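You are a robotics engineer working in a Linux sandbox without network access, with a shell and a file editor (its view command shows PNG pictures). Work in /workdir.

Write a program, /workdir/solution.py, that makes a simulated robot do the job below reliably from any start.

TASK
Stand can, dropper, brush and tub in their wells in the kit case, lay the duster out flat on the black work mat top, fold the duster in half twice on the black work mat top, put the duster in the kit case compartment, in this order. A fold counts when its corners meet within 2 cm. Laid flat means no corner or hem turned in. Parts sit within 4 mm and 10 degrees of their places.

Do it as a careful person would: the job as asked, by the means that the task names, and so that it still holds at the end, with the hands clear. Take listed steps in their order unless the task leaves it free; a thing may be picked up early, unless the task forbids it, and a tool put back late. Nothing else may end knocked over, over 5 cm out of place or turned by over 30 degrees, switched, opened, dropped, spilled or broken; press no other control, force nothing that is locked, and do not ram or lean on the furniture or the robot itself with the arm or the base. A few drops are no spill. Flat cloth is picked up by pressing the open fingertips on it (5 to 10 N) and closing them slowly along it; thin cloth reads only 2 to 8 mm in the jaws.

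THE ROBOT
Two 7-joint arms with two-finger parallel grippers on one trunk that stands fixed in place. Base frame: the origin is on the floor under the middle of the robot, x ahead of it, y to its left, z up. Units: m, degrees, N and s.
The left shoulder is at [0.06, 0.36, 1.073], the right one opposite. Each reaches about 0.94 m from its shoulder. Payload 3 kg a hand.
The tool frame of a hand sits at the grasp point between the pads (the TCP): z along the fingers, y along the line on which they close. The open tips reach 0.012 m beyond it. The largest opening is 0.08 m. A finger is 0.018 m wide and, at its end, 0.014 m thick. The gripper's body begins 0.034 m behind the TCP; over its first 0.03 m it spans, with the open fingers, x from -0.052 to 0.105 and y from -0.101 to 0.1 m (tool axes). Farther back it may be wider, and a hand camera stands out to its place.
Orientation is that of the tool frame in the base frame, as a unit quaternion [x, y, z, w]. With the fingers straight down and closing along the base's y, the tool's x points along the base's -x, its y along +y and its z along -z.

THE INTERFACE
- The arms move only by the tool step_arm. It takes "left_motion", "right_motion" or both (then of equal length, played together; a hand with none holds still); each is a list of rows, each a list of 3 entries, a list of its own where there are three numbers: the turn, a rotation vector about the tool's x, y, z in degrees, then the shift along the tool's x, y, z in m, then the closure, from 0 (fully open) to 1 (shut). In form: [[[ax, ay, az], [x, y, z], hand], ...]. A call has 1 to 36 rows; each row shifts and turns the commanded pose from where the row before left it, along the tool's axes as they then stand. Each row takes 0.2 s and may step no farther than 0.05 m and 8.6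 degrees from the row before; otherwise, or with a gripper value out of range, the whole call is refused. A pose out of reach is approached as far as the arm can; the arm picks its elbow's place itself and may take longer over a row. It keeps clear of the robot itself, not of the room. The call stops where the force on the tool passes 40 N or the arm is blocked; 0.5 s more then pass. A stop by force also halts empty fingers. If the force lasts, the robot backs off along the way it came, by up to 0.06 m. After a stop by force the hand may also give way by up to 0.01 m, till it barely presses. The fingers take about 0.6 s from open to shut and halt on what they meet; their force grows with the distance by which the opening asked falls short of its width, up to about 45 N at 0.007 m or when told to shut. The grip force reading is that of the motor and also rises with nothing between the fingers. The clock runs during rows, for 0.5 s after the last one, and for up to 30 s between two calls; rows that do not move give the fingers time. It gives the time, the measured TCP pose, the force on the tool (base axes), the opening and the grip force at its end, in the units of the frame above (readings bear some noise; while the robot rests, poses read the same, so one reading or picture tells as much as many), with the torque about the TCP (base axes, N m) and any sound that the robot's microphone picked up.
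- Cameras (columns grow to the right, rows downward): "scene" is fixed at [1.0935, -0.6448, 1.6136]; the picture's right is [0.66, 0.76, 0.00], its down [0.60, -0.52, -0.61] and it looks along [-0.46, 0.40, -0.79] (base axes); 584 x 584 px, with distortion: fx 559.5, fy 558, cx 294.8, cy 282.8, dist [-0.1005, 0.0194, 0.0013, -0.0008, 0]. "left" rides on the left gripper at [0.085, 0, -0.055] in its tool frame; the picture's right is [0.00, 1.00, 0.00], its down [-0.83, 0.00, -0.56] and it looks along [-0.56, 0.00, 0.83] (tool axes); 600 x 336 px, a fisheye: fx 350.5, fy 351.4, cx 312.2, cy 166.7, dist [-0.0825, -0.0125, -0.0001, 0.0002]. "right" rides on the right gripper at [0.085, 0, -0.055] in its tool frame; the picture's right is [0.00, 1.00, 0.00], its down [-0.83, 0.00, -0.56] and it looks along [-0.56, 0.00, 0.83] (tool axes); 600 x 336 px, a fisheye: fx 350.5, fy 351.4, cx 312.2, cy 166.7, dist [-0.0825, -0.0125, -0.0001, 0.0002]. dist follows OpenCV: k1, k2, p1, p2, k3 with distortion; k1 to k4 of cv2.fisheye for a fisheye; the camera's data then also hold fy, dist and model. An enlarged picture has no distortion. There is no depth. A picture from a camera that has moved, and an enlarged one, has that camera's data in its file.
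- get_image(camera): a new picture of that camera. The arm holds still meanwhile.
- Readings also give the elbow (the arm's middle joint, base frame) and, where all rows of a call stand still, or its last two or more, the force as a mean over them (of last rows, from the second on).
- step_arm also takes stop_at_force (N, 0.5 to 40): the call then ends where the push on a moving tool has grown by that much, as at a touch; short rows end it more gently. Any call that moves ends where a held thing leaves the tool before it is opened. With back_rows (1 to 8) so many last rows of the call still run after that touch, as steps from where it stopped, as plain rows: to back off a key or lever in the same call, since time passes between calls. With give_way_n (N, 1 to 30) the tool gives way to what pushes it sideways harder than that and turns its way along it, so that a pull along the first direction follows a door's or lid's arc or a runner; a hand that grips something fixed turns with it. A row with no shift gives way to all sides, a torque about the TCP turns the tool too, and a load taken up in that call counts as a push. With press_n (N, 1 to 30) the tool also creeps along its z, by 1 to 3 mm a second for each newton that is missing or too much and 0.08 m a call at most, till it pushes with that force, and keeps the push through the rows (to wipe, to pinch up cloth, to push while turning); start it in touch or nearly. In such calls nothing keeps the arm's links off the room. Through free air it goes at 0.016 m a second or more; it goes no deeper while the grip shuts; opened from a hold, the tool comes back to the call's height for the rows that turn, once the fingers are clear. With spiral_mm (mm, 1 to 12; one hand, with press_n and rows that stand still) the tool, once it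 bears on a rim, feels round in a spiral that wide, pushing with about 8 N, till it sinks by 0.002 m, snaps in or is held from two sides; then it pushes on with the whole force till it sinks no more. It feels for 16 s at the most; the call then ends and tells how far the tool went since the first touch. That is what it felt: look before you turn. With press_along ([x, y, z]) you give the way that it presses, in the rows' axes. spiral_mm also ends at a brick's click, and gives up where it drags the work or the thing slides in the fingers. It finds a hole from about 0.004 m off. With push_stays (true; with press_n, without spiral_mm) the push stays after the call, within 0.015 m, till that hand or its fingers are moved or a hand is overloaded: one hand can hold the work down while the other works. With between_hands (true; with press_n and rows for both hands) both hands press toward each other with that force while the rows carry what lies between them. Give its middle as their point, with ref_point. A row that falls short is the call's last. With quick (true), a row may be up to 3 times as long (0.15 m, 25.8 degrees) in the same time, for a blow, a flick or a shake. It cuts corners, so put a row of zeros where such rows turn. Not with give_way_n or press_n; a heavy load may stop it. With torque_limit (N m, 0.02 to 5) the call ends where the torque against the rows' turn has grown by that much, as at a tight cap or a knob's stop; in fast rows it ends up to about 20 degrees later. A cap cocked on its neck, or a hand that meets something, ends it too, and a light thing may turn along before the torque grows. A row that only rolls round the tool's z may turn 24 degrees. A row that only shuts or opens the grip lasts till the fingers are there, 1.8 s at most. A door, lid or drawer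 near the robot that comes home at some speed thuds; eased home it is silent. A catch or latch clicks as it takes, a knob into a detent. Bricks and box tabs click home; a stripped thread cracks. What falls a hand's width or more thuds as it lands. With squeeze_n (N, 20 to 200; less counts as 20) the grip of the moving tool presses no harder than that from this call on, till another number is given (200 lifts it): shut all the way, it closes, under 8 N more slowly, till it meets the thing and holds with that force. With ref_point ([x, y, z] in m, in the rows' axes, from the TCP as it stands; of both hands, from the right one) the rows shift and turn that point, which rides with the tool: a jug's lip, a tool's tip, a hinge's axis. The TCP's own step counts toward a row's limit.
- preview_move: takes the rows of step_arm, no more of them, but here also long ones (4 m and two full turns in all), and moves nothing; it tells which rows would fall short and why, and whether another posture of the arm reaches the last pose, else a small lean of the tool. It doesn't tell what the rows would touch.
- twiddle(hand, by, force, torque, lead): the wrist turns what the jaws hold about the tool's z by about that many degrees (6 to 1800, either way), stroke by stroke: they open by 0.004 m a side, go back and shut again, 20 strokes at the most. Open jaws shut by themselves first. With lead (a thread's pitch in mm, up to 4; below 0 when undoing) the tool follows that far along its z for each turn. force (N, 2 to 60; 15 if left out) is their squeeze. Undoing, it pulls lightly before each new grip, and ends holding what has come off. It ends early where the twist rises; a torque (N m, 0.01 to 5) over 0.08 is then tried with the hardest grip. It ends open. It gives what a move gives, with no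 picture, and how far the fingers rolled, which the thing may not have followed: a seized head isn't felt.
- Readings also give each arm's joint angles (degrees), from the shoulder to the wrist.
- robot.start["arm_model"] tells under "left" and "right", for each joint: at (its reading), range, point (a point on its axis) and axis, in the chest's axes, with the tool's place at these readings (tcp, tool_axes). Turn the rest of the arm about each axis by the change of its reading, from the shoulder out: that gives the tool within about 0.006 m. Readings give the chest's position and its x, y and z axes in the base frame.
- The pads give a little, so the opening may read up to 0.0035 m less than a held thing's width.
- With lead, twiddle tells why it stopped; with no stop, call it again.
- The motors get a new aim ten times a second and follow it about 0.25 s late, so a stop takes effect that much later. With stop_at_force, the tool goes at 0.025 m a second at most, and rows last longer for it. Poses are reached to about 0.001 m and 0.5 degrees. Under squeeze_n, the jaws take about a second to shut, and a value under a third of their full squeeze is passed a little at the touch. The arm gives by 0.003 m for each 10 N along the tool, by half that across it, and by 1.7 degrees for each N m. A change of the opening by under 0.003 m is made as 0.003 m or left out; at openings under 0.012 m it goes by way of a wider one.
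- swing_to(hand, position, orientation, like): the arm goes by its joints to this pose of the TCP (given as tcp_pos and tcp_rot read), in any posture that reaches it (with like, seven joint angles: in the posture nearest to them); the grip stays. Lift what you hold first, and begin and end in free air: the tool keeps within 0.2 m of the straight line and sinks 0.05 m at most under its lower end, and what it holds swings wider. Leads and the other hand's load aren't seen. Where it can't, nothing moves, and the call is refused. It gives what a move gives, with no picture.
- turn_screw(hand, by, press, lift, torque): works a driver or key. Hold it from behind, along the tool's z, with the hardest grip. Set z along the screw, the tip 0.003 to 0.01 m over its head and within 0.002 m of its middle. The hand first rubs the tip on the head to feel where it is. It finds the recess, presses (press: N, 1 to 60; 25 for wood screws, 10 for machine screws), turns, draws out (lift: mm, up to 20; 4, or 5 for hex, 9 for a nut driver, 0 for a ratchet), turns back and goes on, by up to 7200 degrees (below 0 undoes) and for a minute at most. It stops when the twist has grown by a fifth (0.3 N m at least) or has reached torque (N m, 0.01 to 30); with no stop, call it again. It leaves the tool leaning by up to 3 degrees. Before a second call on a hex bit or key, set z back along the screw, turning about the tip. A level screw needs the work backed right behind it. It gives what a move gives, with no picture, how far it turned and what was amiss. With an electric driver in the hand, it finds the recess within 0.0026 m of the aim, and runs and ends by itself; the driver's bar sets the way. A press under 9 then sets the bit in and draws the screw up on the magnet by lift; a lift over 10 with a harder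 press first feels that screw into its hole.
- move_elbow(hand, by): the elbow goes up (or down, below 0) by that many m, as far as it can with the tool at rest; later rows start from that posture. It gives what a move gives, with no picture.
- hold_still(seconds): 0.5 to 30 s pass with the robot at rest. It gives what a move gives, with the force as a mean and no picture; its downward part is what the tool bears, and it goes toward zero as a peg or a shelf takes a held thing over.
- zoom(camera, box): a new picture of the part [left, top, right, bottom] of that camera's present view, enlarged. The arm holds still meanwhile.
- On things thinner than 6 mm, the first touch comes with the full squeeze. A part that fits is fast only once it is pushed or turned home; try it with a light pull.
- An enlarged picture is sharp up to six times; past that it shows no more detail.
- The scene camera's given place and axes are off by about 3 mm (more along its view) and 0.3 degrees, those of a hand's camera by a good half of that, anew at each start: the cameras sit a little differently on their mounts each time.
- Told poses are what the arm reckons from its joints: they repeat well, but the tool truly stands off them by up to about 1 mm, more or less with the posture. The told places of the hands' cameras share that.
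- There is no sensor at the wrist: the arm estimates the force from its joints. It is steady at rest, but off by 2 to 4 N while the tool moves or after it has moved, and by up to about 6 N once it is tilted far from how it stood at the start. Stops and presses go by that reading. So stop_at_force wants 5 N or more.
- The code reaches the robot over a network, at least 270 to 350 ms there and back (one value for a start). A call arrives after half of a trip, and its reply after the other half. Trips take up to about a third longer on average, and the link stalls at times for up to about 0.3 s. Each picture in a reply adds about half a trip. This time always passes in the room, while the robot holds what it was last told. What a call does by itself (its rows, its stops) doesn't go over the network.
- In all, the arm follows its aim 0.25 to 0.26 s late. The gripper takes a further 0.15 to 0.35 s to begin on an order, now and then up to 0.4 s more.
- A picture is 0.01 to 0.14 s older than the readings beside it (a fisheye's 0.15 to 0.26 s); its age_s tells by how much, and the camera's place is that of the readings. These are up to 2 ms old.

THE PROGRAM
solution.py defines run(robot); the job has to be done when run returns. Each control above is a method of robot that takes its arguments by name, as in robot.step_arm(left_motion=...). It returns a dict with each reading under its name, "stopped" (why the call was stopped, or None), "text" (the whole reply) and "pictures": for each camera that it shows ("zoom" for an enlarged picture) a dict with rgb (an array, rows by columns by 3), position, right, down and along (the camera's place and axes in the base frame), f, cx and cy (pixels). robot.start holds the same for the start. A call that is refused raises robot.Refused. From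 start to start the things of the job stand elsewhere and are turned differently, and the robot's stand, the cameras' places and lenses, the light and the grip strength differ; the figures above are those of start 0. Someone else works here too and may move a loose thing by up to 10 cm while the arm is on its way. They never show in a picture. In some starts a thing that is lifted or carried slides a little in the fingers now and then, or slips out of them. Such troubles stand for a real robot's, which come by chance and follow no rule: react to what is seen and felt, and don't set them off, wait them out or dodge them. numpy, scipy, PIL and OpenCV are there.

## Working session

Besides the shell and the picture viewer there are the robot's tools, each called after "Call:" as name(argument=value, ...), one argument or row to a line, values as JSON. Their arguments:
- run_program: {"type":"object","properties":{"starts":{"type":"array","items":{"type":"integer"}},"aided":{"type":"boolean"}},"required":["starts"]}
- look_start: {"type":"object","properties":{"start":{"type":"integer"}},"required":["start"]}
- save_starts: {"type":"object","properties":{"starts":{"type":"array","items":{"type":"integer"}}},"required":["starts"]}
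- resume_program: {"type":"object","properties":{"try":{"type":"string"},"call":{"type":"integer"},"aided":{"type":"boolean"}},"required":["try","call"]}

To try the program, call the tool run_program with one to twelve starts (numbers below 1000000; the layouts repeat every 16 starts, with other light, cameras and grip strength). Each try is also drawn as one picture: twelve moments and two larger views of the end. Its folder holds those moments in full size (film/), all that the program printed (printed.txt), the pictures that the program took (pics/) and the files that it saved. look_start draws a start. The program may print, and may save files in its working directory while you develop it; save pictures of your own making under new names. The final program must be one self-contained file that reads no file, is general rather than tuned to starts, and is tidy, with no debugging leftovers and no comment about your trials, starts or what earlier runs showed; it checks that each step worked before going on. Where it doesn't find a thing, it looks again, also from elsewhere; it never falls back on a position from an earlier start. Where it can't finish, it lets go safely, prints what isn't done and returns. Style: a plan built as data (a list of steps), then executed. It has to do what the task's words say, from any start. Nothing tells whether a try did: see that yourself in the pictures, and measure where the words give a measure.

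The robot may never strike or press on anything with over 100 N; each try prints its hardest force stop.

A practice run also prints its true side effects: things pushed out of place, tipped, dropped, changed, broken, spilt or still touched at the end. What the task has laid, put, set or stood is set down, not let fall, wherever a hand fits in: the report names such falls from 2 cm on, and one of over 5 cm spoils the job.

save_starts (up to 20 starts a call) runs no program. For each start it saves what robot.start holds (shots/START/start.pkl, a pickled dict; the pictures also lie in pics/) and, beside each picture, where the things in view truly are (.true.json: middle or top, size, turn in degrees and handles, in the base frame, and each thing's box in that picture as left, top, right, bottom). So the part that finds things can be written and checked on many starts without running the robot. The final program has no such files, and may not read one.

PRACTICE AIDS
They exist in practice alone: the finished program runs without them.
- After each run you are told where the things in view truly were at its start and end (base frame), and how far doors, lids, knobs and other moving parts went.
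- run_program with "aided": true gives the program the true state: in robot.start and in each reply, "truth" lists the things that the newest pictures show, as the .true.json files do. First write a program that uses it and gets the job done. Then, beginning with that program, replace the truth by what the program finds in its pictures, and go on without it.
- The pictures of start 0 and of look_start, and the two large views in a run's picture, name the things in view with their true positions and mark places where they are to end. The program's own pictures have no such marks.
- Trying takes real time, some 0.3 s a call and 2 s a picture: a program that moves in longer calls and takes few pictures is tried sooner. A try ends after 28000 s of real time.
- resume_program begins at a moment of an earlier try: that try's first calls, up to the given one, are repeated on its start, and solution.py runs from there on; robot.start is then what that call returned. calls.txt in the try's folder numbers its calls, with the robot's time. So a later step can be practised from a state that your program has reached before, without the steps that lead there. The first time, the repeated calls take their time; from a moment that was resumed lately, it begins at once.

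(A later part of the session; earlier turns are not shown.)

```bash
cd /workdir && ls && ls dev src && wc -l src/*.py dev/*.py && nproc
```

```text
dev
pics
runs
shots
solution.py
src
start0
dev:
base.py
build.sh
devtools.py
lg.sh
lib.py
mock.py
mont.py
show.sh
t_col.py
t_dish.py
t_fall.py
t_find.py
t_hand.py
t_out.py
t_plan.py
t_plan2.py
t_prof.py
t_q2.py
t_rec.py
t_rings.py
t_wells.py
tops.py
util.py
x_c1.py
x_c2.py
x_c3.py
x_c4.py
x_c5.py
x_c6.py
x_l1.py
x_m1.py
x_m2.py
x_p2.py
x_parts.py
x_q1.py
x_q2.py
x_r1.py
x_r2.py
x_w1.py
x_w2.py
xlib.py

src:
00_head.py
10_view.py
20_find.py
25_outline.py
30_arms.py
40_parts.py
50_cloth.py
60_duster.py
    70 src/00_head.py
    66 src/10_view.py
   287 src/20_find.py
    50 src/25_outline.py
   206 src/30_arms.py
   397 src/40_parts.py
   147 src/50_cloth.py
   126 src/60_duster.py
   127 dev/base.py
    58 dev/devtools.py
     8 dev/lib.py
    31 dev/mock.py
    13 dev/mont.py
    41 dev/t_col.py
    19 dev/t_dish.py
    11 dev/t_fall.py
    25 dev/t_find.py
    16 dev/t_hand.py
    20 dev/t_out.py
    22 dev/t_plan.py
    16 dev/t_plan2.py
    19 dev/t_prof.py
    29 dev/t_q2.py
    14 dev/t_rec.py
    35 dev/t_rings.py
    37 dev/t_wells.py
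    12 dev/tops.py
    32 dev/util.py
    69 dev/x_c1.py
    26 dev/x_c2.py
    76 dev/x_c3.py
    73 dev/x_c4.py
    42 dev/x_c5.py
    80 dev/x_c6.py
    17 dev/x_l1.py
    26 dev/x_m1.py
    11 dev/x_m2.py
     8 dev/x_p2.py
    29 dev/x_parts.py
    37 dev/x_q1.py
    38 dev/x_q2.py
    39 dev/x_r1.py
    26 dev/x_r2.py
    32 dev/x_w1.py
    57 dev/x_w2.py
   147 dev/xlib.py
  2767 total
2
```

```bash
cd /workdir && cat src/00_head.py src/30_arms.py src/25_outline.py
```

```text
"""Pack the cleaning kit: stand four parts in their wells, spread the duster, fold it twice and stow it."""
from dataclasses import dataclass, replace

import cv2
import numpy as np
from scipy import ndimage
from scipy.optimize import least_squares
from scipy.spatial import cKDTree
from scipy.spatial.transform import Rotation

UP = np.array([0.0, 0.0, 1.0])

# ---------------------------------------------------------------- what the things are like (m)

TABLE_Z = 0.740
MAT_Z = 0.742
MAT_SIDE = 0.34
BENCH = ((0.45, -0.85), (1.15, 0.45))       # the stretch of table within the arms' range

# The case's frame: origin in the middle of the row of wells, x away from the compartment.
CASE_FLOOR_Z, CASE_BLOCK_Z, CASE_RIM_Z = 0.744, 0.7695, 0.774
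CASE_OUTLINE = ((-0.217, -0.103), (0.039, 0.103))
CASE_BLOCK = ((-0.035, -0.099), (0.035, 0.099))
CASE_COMPARTMENT = ((-0.212, -0.099), (-0.036, 0.099))


@dataclass(frozen=True)
class Part:
    """A round part. Heights count from its foot."""
    name: str
    rings: tuple        # (height, radius) at each corner of its outline and each change of colour
    bands: tuple        # (from, to, colour)
    grip_height: float
    grip_width: float
    well_y: float
    well_radius: float

    @property
    def height(self):
        return self.rings[-1][0]

    @property
    def radius(self):
        return max(r for _, r in self.rings)

    def radius_at(self, height):
        return np.interp(height, *zip(*self.rings))


CAN = Part(
    "can", rings=((.002, .0179), (.0243, .0178), (.0588, .0178), (.0833, .0182), (.106, .0183), (.108, .0171)),
    bands=((.005, .021, "red"), (.027, .056, "label"), (.062, .104, "red")),
    grip_height=0.094, grip_width=0.037, well_y=0.0715, well_radius=0.0194)
DROPPER = Part(
    "dropper", rings=((.002, .0101), (.0129, .0100), (.031, .0101), (.043, .0102), (.046, .0102), (.0505, .0069),
                      (.0593, .007), (.0626, .0029), (.074, .0015)),
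    bands=((.004, .011, "leaf"), (.015, .029, "label"), (.033, .041, "leaf"), (.045, .048, "label"),
           (.053, .061, "leaf")),
    grip_height=0.050, grip_width=0.020, well_y=0.0265, well_radius=0.0114)
BRUSH = Part(
    "brush", rings=((0, .014), (.031, .0139), (.048, .0116), (.057, .0118), (.083, .0145), (.090, .010)),
    bands=((.004, .044, "wood"), (.061, .088, "black")),
    grip_height=0.079, grip_width=0.028, well_y=-0.0145, well_radius=0.0149)
TUB = Part(
    "tub", rings=((0, .0227), (.018, .0226), (.0458, .0227), (.065, .0235), (.0766, .0236)),
    bands=((.003, .015, "blue"), (.021, .043, "label"), (.049, .062, "blue"), (.067, .075, "label")),
    grip_height=0.066, grip_width=0.047, well_y=-0.0685, well_radius=0.0244)
PARTS = (CAN, DROPPER, BRUSH, TUB)




# ---------------------------------------------------------------- the arms

class Trouble(Exception):
    """A step did not go as planned."""


DOWN = Rotation.from_quat([0, 1, 0, 0])
FULL_OPENING = 0.08
SHOULDERS = {"left": np.array([0.06, 0.36, 1.073]), "right": np.array([0.06, -0.36, 1.073])}
LENS = np.array([0.085, 0.0, -0.055])       # a hand camera's place in the tool frame


@dataclass(frozen=True, eq=False)
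class Pose:
    """A hand's pose. At yaw 0 the jaws close along y; `lean` tilts the fingers toward +x and +y (degrees)."""
    at: np.ndarray
    yaw: float
    lean: tuple = (0.0, 0.0)
    opening: float = 0.0

    @property
    def turn(self):
        tilt = Rotation.from_rotvec(np.cross([*self.lean[:2], 0.0], UP), degrees=True)
        return tilt * Rotation.from_euler("z", self.yaw, degrees=True) * DOWN

    @property
    def pointing(self):
        return self.turn.apply(UP)

    def turned_to(self, turn):
        """This pose with another orientation, its yaw counted on from the present one."""
        pointing = turn.apply(UP)
        lean = unit(pointing[:2]) * np.degrees(np.arccos(np.clip(-pointing[2], -1, 1)))
        extra = (turn.inv() * replace(self, lean=lean).turn).as_rotvec(degrees=True)[2]
        return replace(self, yaw=self.yaw + extra, lean=lean)

    def tipped(self, old, new):
        """This pose turned the shortest way that takes one direction to another."""
        return self.turned_to(Rotation.align_vectors([new], [old])[0] * self.turn)

    def shifted(self, by):
        return replace(self, at=self.at + np.asarray(by, float))

    def raised_to(self, z):
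        return replace(self, at=np.r_[self.at[:2], z])

    def opened(self, opening):
        return replace(self, opening=opening)

    def toward(self, other, share):
        def mix(a, b):
            return np.add(a, share * np.subtract(b, a))
        return Pose(mix(self.at, other.at), mix(self.yaw, other.yaw), mix(self.lean[:2], other.lean[:2]),
                    mix(self.opening, other.opening))

    def degrees_to(self, other):
        return np.linalg.norm([other.yaw - self.yaw, *np.subtract(other.lean[:2], self.lean[:2])])


def looking_at(target, distance, yaw, lean=(0.0, 0.0), opening=FULL_OPENING):
    """The pose whose camera has a target at that distance, in the part of its picture free of the fingers."""
    pose = Pose(np.asarray(target, float), yaw, lean, opening)
    sight = np.array([-np.sin(np.radians(28)), 0.0, np.cos(np.radians(28))])
    return pose.shifted(-pose.turn.apply(LENS + distance * sight))


def reach_left(hand, pose):
    """How much farther the arm could stretch at a pose."""
    pointing = pose.pointing
    to_shoulder = SHOULDERS[hand] - (pose.at - 0.207 * pointing)
    along = to_shoulder @ pointing
    return 0.708 - np.hypot(along, np.linalg.norm(to_shoulder - along * pointing) - 0.088)


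class Arms:
    """Moves the hands through poses and keeps their last readings."""

    def __init__(self, robot):
        self.robot = robot
        self.pose = {hand: Pose(np.zeros(3), 0.0, opening=robot.start[hand + "_width"]) for hand in SHOULDERS}
        self.read(robot.start)

    def read(self, reply):
        self.reply = reply
        for hand, pose in self.pose.items():
            pose = pose.turned_to(Rotation.from_quat(reply[hand + "_tcp_rot"]))
            self.pose[hand] = replace(pose, at=np.array(reply[hand + "_tcp_pos"], float))

    def width(self, hand):
        return self.reply[hand + "_width"]

    def rows(self, hand, poses):
        rows = []
        for a, b in zip([self.pose[hand], *poses], poses):
            back = a.turn.inv()
            rows.append([(back * b.turn).as_rotvec(degrees=True).tolist(), back.apply(b.at - a.at).tolist(),
                         float(np.clip(1 - b.opening / FULL_OPENING, 0, 1))])
        return rows

    def between(self, ways, step, degrees):
        """Fill in poses so that no row is longer than `step` or turns more than `degrees`."""
        filled = {hand: [self.pose[hand]] for hand in ways}
        for goals in zip(*ways.values()):
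            legs = [(poses[-1], goal) for poses, goal in zip(filled.values(), goals)]
            count = int(max(max(np.linalg.norm(b.at - a.at) / step, a.degrees_to(b) / degrees) for a, b in legs)) + 1
            for poses, (a, b) in zip(filled.values(), legs):
                poses += [a.toward(b, (k + 1) / count) for k in range(count)]
        return {hand: poses[1:] for hand, poses in filled.items()}

    def play(self, ways, step=0.04, **options):
        """Lead each hand through its list of poses; tells why the motion was stopped, if it was."""
        filled = self.between(ways, step, 7.5)
        for first in range(0, len(next(iter(filled.values()))), 36):
            batch = {hand: poses[first:first + 36] for hand, poses in filled.items()}
            reply = self.robot.step_arm(**{hand + "_motion": self.rows(hand, poses) for hand, poses in batch.items()},
                                        **options)
            self.pose.update({hand: poses[-1] for hand, poses in batch.items()})
            self.read(reply)
            if reply["stopped"]:
                return reply["stopped"]
            for hand, poses in batch.items():
                if "press_n" not in options and np.linalg.norm(self.pose[hand].at - poses[-1].at) > 0.008:
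                    return f"the {hand} arm fell short"
        return None

    def move(self, ways, step=0.04, **options):
        """As `play`, where nothing should stop the hands."""
        stopped = self.play(ways, step, **options)
        if stopped:
            raise Trouble(stopped)

    def can_follow(self, hand, poses):
        rows = self.rows(hand, self.between({hand: poses}, 1.0, 45)[hand])
        return not any("fall short" in key for key in self.robot.preview_move(**{hand + "_motion": rows}))


class Eyes:
    """Takes pictures, with each camera's seat as far as it is known."""

    def __init__(self, robot, arms):
        self.robot, self.arms = robot, arms
        self.first = robot.start["pictures"]
        self.first_pose = dict(arms.pose)
        self.mount = {camera: None for camera in self.first}

    def look(self, camera):
        return View(self.robot.get_image(camera=camera)["pictures"][camera], self.mount[camera])

    def lens(self, camera):
        """The camera as it stands now, without a new picture."""
        picture = dict(self.first[camera])
        if camera in SHOULDERS:
            then, now = self.first_pose[camera], self.arms.pose[camera]
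            turn = now.turn * then.turn.inv()
            picture.update({axis: turn.apply(picture[axis]) for axis in ("right", "down", "along")},
                           position=now.at + turn.apply(picture["position"] - then.at))
        return View(picture)

    def zoom(self, camera, target, radius):
        """An enlarged picture of what lies within a radius of a target."""
        lens = self.lens(camera)
        size = np.array(lens.rgb.shape[1::-1])
        half = min(lens.focal[0] * radius / np.linalg.norm(target - lens.origin), size.min() / 2)
        middle = np.clip(lens.project(target), half, size - half)
        box = [int(v) for v in (*(middle - half), *(middle + half))]
        return View(self.robot.zoom(camera=camera, box=box)["pictures"]["zoom"], self.mount[camera])


# ---------------------------------------------------------------- keeping clear

def hand_boxes(opening):
    """The hand as boxes (low corner, high corner) in the tool frame."""
    boxes = [((-.022, -.102, -.060), (.022, .102, -.034)), ((-.032, -.102, -.126), (.032, .102, -.060)),
             ((-.052, -.022, -.110), (0.0, .022, -.050)), ((.073, -.016, -.090), (.114, .016, -.046)),
             ((.030, -.012, -.110), (.090, .012, -.070)), ((-.050, -.050, -.250), (.050, .050, -.110))]
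    for back, front, thickness in ((-.005, .012, .016), (-.020, -.005, .021), (-.034, -.020, .026)):
        inner, outer = opening / 2, opening / 2 + thickness
        boxes += [((-.0105, inner, back), (.0105, outer, front)), ((-.0105, -outer, back), (.0105, -inner, front))]
    return np.array(boxes)


def clearance(pose, points):
    """The gap between the hand and the nearest of the points, or the table."""
    boxes, turn = hand_boxes(pose.opening), pose.turn.as_matrix()
    middles, halves = boxes.mean(1), (boxes[:, 1] - boxes[:, 0]) / 2
    gap = pose.at[2] + (middles @ turn[2] - halves @ np.abs(turn[2])).min() - MAT_Z
    local = (points[np.linalg.norm(points - pose.at, axis=1) < 0.2] - pose.at) @ turn
    outside = np.abs(local[:, None] - middles) - halves
    return (np.linalg.norm(np.maximum(outside, 0), axis=-1) + np.minimum(outside.max(-1), 0)).min(initial=gap)


def part_skin(part, foot, axis=UP):
    """Points all over a part."""
    across = unit(np.cross(axis, [0.3, 0.5, 0.8]))
    spokes = Rotation.from_rotvec(np.outer(np.arange(0, 360, 30), axis), degrees=True).apply(across)
    heights = np.linspace(0, part.height, 11)[:, None, None]
    return np.r_[(foot + heights * axis + part.radius_at(heights) * spokes).reshape(-1, 3), [foot + part.height * axis]]


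def case_skin(case):
    """Points all over the rim of the case and its block of wells."""
    cells = grid(CASE_OUTLINE[0], np.add(CASE_OUTLINE[1], 0.003), 0.00645, 0).reshape(-1, 3)[:, :2]
    rim, block = cells[~within(cells, CASE_OUTLINE, 0.005)], cells[within(cells, CASE_BLOCK)][::2]
    return np.r_[case.to_base(*rim.T, CASE_RIM_Z), case.to_base(*block.T, CASE_BLOCK_Z)]


# ---------------------------------------------------------------- the duster

DUSTER_SIDE = 0.268
CLOTH_Z = 0.745


class Outline:
    """The duster seen from above: its rim, counter-clockwise, in steps of a millimetre."""

    def __init__(self, rim):
        self.rim = rim
        flat = rim[:, :2].astype(np.float32)
        moments = cv2.moments(flat)
        self.middle = np.array([moments["m10"] / moments["m00"], moments["m01"] / moments["m00"], CLOTH_Z])
        self.share = moments["m00"] / DUSTER_SIDE ** 2        # of the whole duster's area
        self.hull = np.sort(cv2.convexHull(flat, returnPoints=False).ravel())

    def corner_indices(self):
        """The four points of the rim that span the largest quadrilateral."""
        x, y = self.rim[self.hull, :2].T
        spans = ((x[None, :, None] - x[:, None, None]) * (y - y[:, None, None])
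                 - (y[None, :, None] - y[:, None, None]) * (x - x[:, None, None]))
        a, c = np.unravel_index(np.ptp(spans, axis=2).argmax(), spans.shape[:2])
        return np.sort(self.hull[[a, c, spans[a, c].argmin(), spans[a, c].argmax()]])

    def corners(self, forward=0.0):
        """Near left, near right, far right and far left, for one who faces along a heading."""
        corners = self.rim[self.corner_indices()]
        ways = np.array([heading(forward + a) for a in (135, 225, 315, 45)])
        return max((np.roll(corners, k, 0) for k in range(4)), key=lambda turned: (turned * ways).sum())

    def angles(self, arm=22):
        """The inner angle at each point of the rim, between the points that many millimetres to its sides."""
        back, ahead = (np.roll(self.rim, k, 0) - self.rim for k in (arm, -arm))
        return np.degrees(np.arctan2(np.cross(ahead, back)[:, 2], (ahead * back).sum(1))) % 360


def find_duster(view, around, reach, step=0.001):
    """The outline of the largest yellow patch near a place, or None."""
    plane = grid(around[:2] - reach, around[:2] + reach, step, CLOTH_Z)
    mask = (view.sample(plane, colour_map(view, "yellow")) > 0.5).astype(np.uint8)
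    mask = cv2.morphologyEx(mask, cv2.MORPH_CLOSE, np.ones((3, 3), np.uint8))
    patch = max(cv2.findContours(mask, cv2.RETR_EXTERNAL, cv2.CHAIN_APPROX_NONE)[0], key=cv2.contourArea, default=None)
    if patch is None or cv2.contourArea(patch) * step ** 2 < 0.08 * DUSTER_SIDE ** 2:
        return None
    rim = ndimage.gaussian_filter1d(plane[patch[:, 0, 1], patch[:, 0, 0]], 1.0, axis=0, mode="wrap")
    along = np.cumsum(np.linalg.norm(rim - np.roll(rim, 1, 0), axis=1))
    return Outline(np.stack([np.interp(np.arange(0, along[-1], 0.001), along, v, period=along[-1]) for v in rim.T], -1))
```

```bash
cd /workdir && cat src/50_cloth.py src/60_duster.py
```

```text
# ---------------------------------------------------------------- handling cloth

GAP = 0.04              # the width of cloth that a pinch gathers
TOUCH_Z = 0.7575        # the TCP's height with the fingertips on cloth that lies on the mat
YAWS = {"left": (-250, 90), "right": (-130, 200)}


def bearing(v):
    return np.degrees(np.arctan2(v[1], v[0]))


def in_reach(hand, pose):
    """The pose leaned away from the shoulder, about its fingertips, till the arm reaches it."""
    tips = pose.at + 0.012 * pose.pointing
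    away = unit((tips - SHOULDERS[hand])[:2])
    for extra in range(0, 62, 2):
        leaned = replace(pose, lean=np.add(pose.lean[:2], extra * away))
        leaned = replace(leaned, at=tips - 0.012 * leaned.pointing)
        if reach_left(hand, leaned) >= 0.012:
            break
    return leaned


def drawn_in(way):
    """A list of {hand: pose}, moved toward the robot as far as the arms need."""
    for by in np.arange(0, 0.08, 0.004):
        moved = [{hand: pose.shifted(by * heading(160)) for hand, pose in poses.items()} for poses in way]
        if min(reach_left(hand, in_reach(hand, pose)) for poses in moved for hand, pose in poses.items()) >= 0.012:
            break
    return moved


def nip(hand, point, across, yaw, gap=GAP, lean=(0.0, 0.0), z=TOUCH_Z):
    """The pose with the open fingertips on the cloth round a point, closing along a heading, at about that yaw."""
    yaw = min((y for y in across + 90 + 180 * np.arange(-4, 4) if YAWS[hand][0] < y < YAWS[hand][1]),
              key=lambda y: abs(y - yaw))
    pose = Pose(np.r_[point[:2], z - 0.012], yaw, lean, gap)
    pose = in_reach(hand, pose.shifted(-0.012 * pose.pointing))
    return pose.shifted(0.009 * abs(pose.turn.as_matrix()[2, 0]) * UP)


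class Hands:
    """Pinches, drapes and lets go of cloth with one hand or both."""

    def __init__(self, arms):
        self.arms = arms
        self.held = {}          # the pose at which each hand pinched

    def go(self, poses, step=0.025, **options):
        """Lead the hands through a list of {hand: pose}."""
        self.arms.move({hand: [in_reach(hand, at[hand]) for at in poses] for hand in poses[0]}, step, **options)

    def hover(self, nips):
        """Bring the open hands over their nips, each from its own side."""
        now, middle = self.arms.pose, np.mean([pose.at for pose in nips.values()], 0)
        self.go([{hand: now[hand].raised_to(max(now[hand].at[2], TRAVEL_Z)) for hand in nips},
                 {hand: pose.raised_to(TRAVEL_Z).shifted(0.04 * unit(pose.at - middle)) for hand, pose in nips.items()},
                 {hand: pose.shifted(0.06 * UP) for hand, pose in nips.items()},
                 {hand: pose.shifted(0.022 * UP) for hand, pose in nips.items()}], step=0.045)

    def press(self, ways, force):
        """Follow poses with the fingertips pressed down."""
        return self.arms.play(ways, press_n=force, press_along=self.arms.pose[min(ways)].turn.inv().apply(-UP).tolist())

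    def touch(self, nips):
        """Set the fingertips down on the cloth; returns the poses reached."""
        self.hover(nips)
        self.arms.play({hand: [pose] for hand, pose in nips.items()}, step=0.006, stop_at_force=7)
        return {hand: self.arms.pose[hand].opened(pose.opening) for hand, pose in nips.items()}

    def rise(self, hands):
        self.arms.play({hand: [self.arms.pose[hand].shifted(rise * UP) for rise in (0.02, 0.1)] for hand in hands})

    def tug(self, nips, ways):
        """Draw the cloth over the mat under the shut fingertips."""
        self.press({hand: [pose.shifted(ways[hand] * share) for share in (0, 0, 0, 0, *np.linspace(0.125, 1, 8))]
                    for hand, pose in self.touch(nips).items()}, 4)
        self.rise(nips)

    def pinch(self, nips, outward=None, force=7):
        """Press the fingertips on the cloth and close them slowly; with `outward`, only the outer finger slides."""
        arms = self.arms
        self.held = self.touch(nips)
        steps = int(max(pose.opening - 0.008 for pose in nips.values()) / 0.0045)
        self.press({hand: [pose.opened(w).shifted(outward[hand] * (w - pose.opening) / 2 if outward else 0)
                           for w in [pose.opening] * 4 + [*np.linspace(pose.opening, 0.008, steps + 1)[1:], 0, 0, 0]]
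                    for hand, pose in self.held.items()}, force)
        for _ in range(4):      # jaws that halt on a bunch hold weakly once it gives
            weak = [hand for hand in nips if arms.reply[hand + "_gripper_force"] < 11]
            if weak:
                arms.play({hand: [arms.pose[hand].opened(w) for w in (0.005, 0.005, 0, 0, 0, 0)] for hand in weak})
        self.held = {hand: arms.pose[hand].opened(0) for hand in nips}
        self.check_hold()

    def check_hold(self):
        for hand in self.held:
            if self.arms.width(hand) < 0.001:
                raise Trouble(f"the duster is not in the {hand} hand")

    def middle(self):
        return np.mean([pose.at for pose in self.held.values()], 0)

    def placed(self, point, z, turn=0.0, lean=np.zeros(3)):
        """The holding hands, as far apart as they pinched, with their middle at a point and a height."""
        about = Rotation.from_euler("z", turn, degrees=True)
        return {hand: Pose(np.r_[point[:2], z] + about.apply((pose.at - self.middle()) * [1, 1, 0]), pose.yaw + turn,
                           (about.apply([*pose.lean[:2], 0]) + lean)[:2]) for hand, pose in self.held.items()}

    def carry(self, poses, step=0.025):
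        self.go(poses, step)
        self.check_hold()

    def hang(self, length):
        """Lift what is pinched till it hangs free; returns that height."""
        start = self.middle()
        self.carry([self.placed(start, start[2] + rise) for rise in (0.04, length + 0.03)])
        return start[2] + length + 0.03

    def drape(self, length, end, toward, turn=0.0, trail=0.0, drag=0.008, step=0.018):
        """Lay hanging cloth down, from its lower end on, along a direction, and drag it taut; the hands stop at a point."""
        high = self.hang(length) - end[2]
        stations = [(length + 0.014, high), (length + 0.012, length), (0.62 * length + 0.004, 0.7 * length),
                    (0.27 * length + 0.004, 0.37 * length), (0, 0.08 * length), (-drag, 0)]
        way = drawn_in([self.placed(end - toward * (back + drag), end[2] + up, turn, -trail * toward) for back, up in stations])
        self.carry(way[:1])
        self.carry(way[1:], step)

    def release(self, outward=np.zeros(3), opening=0.03, sweep=0.0):
        """Open and rise; with `outward`, only the outer finger moves, and then the inner one sweeps the loop over."""
        ways = {}
        for hand in self.held:
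            way = [self.arms.pose[hand].opened(w).shifted(outward * w / 2) for w in opening * np.array([0.25, 0.5, 0.75, 1, 1, 1])]
            ways[hand] = way + [way[-1].shifted(share * sweep * outward + rise * UP) for share, rise in
                                ((0.5, 0.006), (1, 0.012), (1, 0.03), (1, 0.1))]
        self.held = {}
        self.arms.play(ways)

    def smooth_out(self, outward):
        """Let go by undoing the pinch: the outer fingertips stroke the gathered cloth flat."""
        arms, hands = self.arms, list(self.held)
        arms.play({hand: [arms.pose[hand].shifted(-0.008 * outward[hand]).raised_to(TOUCH_Z)] for hand in hands}, step=0.005)
        self.press({hand: [arms.pose[hand].opened(w).shifted(outward[hand] * w / 2)
                           for w in [0, 0, 0, *np.linspace(0.008, GAP + 0.012, 10), GAP + 0.012]] for hand in hands}, 4)
        self.held = {}
        self.rise(hands)


# ---------------------------------------------------------------- spreading, folding and stowing the duster

ASIDE = Pose(np.array([0.52, 0.25, 0.98]), -90.0, opening=GAP)      # where the left hand waits
FOLD_HEADING = 160      # the first fold is laid down this way, so that both hands reach the second
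K = dict(lap=0.010, side=0.014, in1=0.02, bias1=(0.004, 0.0025), trail1=12, half=(0.054, 0.05), bias2=0.001, trail2=15, drag1=0.012, drag2=0.015,
         g1=0.04, g2=0.08, lean2=(22, 22), f2=7, g3=0.036, lap3=-0.005, lean3=8, z3=0.80, tug=0.008, sweep2=0.015)


class Duster:
    """Spreads the duster on the mat, folds it and stows it."""

    def __init__(self, bench):
        self.bench, self.arms, self.eyes = bench, bench.arms, bench.eyes
        self.hands = Hands(bench.arms)
        self.outline = None

    def on_mat(self, x, y, z):
        """A point counted from the mat's middle, along the base's axes."""
        return np.r_[self.bench.mat.origin + [x, y], z]

    def look(self, around=None, radius=0.2):
        """Look down on a place, the mat if none is given, and note the duster's outline there."""
        around = self.on_mat(0, 0, MAT_Z) if around is None else around
        goals = {"left": ASIDE.shifted([0, max(around[1] + 0.1, 0), 0]),
                 "right": looking_at(around - [0.04, 0, 0], 2.5 * radius, 0, opening=GAP)}
        now = self.arms.pose
        self.arms.move({hand: [now[hand].raised_to(max(now[hand].at[2], TRAVEL_Z)), goals[hand]] for hand in goals}, step=0.048)
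        self.outline = find_duster(self.eyes.zoom("right", around, radius), around, 1.2 * radius)
        if self.outline is None:
            raise Trouble("the duster is not to be seen")
        return self.outline

    def lift_from_dish(self):
        """Pinch the two near corners, clear of the dish's walls, and lift them till the duster hangs spread."""
        corners = self.outline.corners()
        forward = bearing(corners[2] + corners[3] - corners[0] - corners[1])
        ahead, left = heading(forward), heading(forward + 90)
        depth = (self.outline.rim @ ahead).min() + 0.034
        self.hands.pinch({hand: nip(hand, corner + ahead * (depth - corner @ ahead) + inset * left, forward, yaw, gap, (0, 12), 0.762)
                          for hand, corner, inset, yaw, gap in (("left", corners[0], -0.012, -90, 0.026),
                                                                ("right", corners[1], 0.017, 90, 0.035))})
        start = self.hands.middle()
        self.hands.carry([self.hands.placed(start + 0.01 * ahead, start[2] + 0.06)], step=0.02)
        self.hands.held = {hand: Pose(start + [0, side * 0.116, 0], -90 * side) for hand, side in (("left", 1), ("right", -1))}
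        self.hands.carry([self.hands.placed(start - [0, 0.05, 0], 1.02)], step=0.035)

    def lay_away(self, turn=0.0):
        """Drape the hanging duster away from the robot, so that its free edge lies flat on the near side."""
        way = drawn_in([self.hands.placed(self.on_mat(x, 0.01, 0), z, turn, lean * heading(0)) for x, z, lean in
                        ((-0.16, 1.03, 0), (-0.15, 0.995, 0), (-0.06, 0.91, 10), (0.02, 0.845, 20), (0.07, 0.795, 25))])
        self.hands.carry(way[:1], step=0.035)
        self.hands.carry(way[1:])
        self.hands.release(opening=GAP)

    def lay_toward(self):
        """Take the near corners and drape the duster toward the robot, flat on the mat."""
        corners = self.outline.corners()
        forward = bearing(corners[0] - corners[1]) - 90
        back, left = heading(forward + 180), heading(forward + 90)
        self.hands.pinch({hand: nip(hand, corner - back * (K["lap"] + GAP / 2) - left * side * K["side"], forward, -side * 110)
                          for hand, corner, side in (("left", corners[0], 1), ("right", corners[1], -1))},
                         dict.fromkeys(SHOULDERS, back))
        inset = (corners[:2].mean(0) - self.hands.middle()) @ back
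        self.hands.drape(DUSTER_SIDE - inset, self.on_mat(inset - 0.133, 0.012, 0.768), heading(180), -forward, step=0.022)
        self.hands.smooth_out(dict.fromkeys(SHOULDERS, heading(180)))

    def pull_taut(self):
        """Draw the near corners back and apart, till the sides and the near edge have no slack."""
        corners = self.outline.corners()
        left = unit(corners[0] - corners[1])
        apart = np.clip(DUSTER_SIDE - np.linalg.norm(corners[0] - corners[1]), 0, 0.04) / 2 + 0.002
        back = np.cross(UP, left)
        ends = (("left", corners[0], corners[3], 1), ("right", corners[1], corners[2], -1))
        slack = max(DUSTER_SIDE - np.linalg.norm(near - far) for _, near, far, _ in ends)
        self.hands.tug({hand: nip(hand, near - 0.012 * back - 0.012 * side * left, bearing(back), -90 * side, 0)
                        for hand, near, _, side in ends},
                       {hand: back * (max(DUSTER_SIDE - np.linalg.norm(near - far), 0) + K["tug"]) + side * apart * left
                        for hand, near, far, side in ends})

    def fold_once(self):
        """Pinch both ends of the middle line, lift it till the halves hang together, and drape them."""
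        corners = self.outline.corners()
        left, right = (corners[0] + corners[3]) / 2, (corners[1] + corners[2]) / 2
        line = bearing(left - right)
        shift = heading(line - 90)
        self.hands.pinch({"left": nip("left", left + shift * K["bias1"][0] - K["in1"] * heading(line), line + 90, -90, K["g1"]),
                          "right": nip("right", right + shift * K["bias1"][1] + K["in1"] * heading(line), line + 90, 90, K["g1"])})
        length, toward = (DUSTER_SIDE - K["g1"]) / 2, heading(FOLD_HEADING)
        self.hands.drape(length, self.on_mat(-0.045, 0.012, 0.761) + toward * (length - DUSTER_SIDE / 4), toward,
                         FOLD_HEADING - 90 - line, K["trail1"], K["drag1"])
        self.hands.release(toward)

    def fold_again(self):
        """Fold the strip as the sheet was folded, about the line that brings its open corners together."""
        corners = self.outline.corners(FOLD_HEADING + 180)
        toward = unit(corners[2] - corners[3])
        across = np.cross(toward, UP)
        middle = (corners[2] + corners[3]) / 2 + across * 0.066 - toward * K["bias2"]
        self.hands.pinch({hand: nip(hand, middle + side * half * across, bearing(toward), bearing(across) - 90 - side * 90,
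                                    K["g2"], -side * lean * across[:2], TOUCH_Z + 0.001)
                          for hand, side, half, lean in zip(SHOULDERS, (1, -1), K["half"], K["lean2"])}, force=K["f2"])
        length = (DUSTER_SIDE - K["g2"]) / 2 + 0.005
        self.hands.drape(length, np.r_[middle[:2], 0.765] - 0.02 * across + toward * (length - 0.03), toward, 0,
                         K["trail2"], K["drag2"])
        self.hands.release(toward, 0.04, K["sweep2"])
        self.arms.move({"left": [self.arms.pose["left"].shifted(0.08 * across)]})

    def stow(self):
        """Take the folded duster by its last fold and draw it, low, over the case's wall into the compartment."""
        case, rim = self.bench.case, self.outline.rim
        corners = self.outline.corners(FOLD_HEADING - 90)
        out = heading(bearing(corners[0] - corners[1]) + 90)
        along, middle = heading(case.yaw - 90), self.outline.middle
        edge = middle + out * ((rim - middle) @ out)[np.abs(np.cross(rim - middle, out)[:, 2]) < 0.012].max()
        self.hands.pinch({"right": nip("right", edge - out * (K["lap3"] + K["g3"] / 2), bearing(out), -30, K["g3"],
                                       -K["lean3"] * out[:2], TOUCH_Z + 0.002)}, {"right": out})
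        turn = (bearing(along) - bearing(out) + 180) % 360 - 180
        x, wall = np.mean(CASE_COMPARTMENT, 0)[0], CASE_OUTLINE[1][1]
        start, upright = self.hands.middle(), K["lean3"] * along
        self.hands.carry([self.hands.placed(start + 0.02 * out, 0.775)]
                         + [self.hands.placed(case.to_base(x, wall + y, 0), z, turn, upright) for y, z in
                            ((0.09, 0.78), (0.04, K["z3"] - 0.005), (0, K["z3"]), (-0.08, K["z3"] - 0.005), (-0.125, 0.778), (-0.158, 0.765))],
                         step=0.014)
        self.hands.release(opening=0.022)
```

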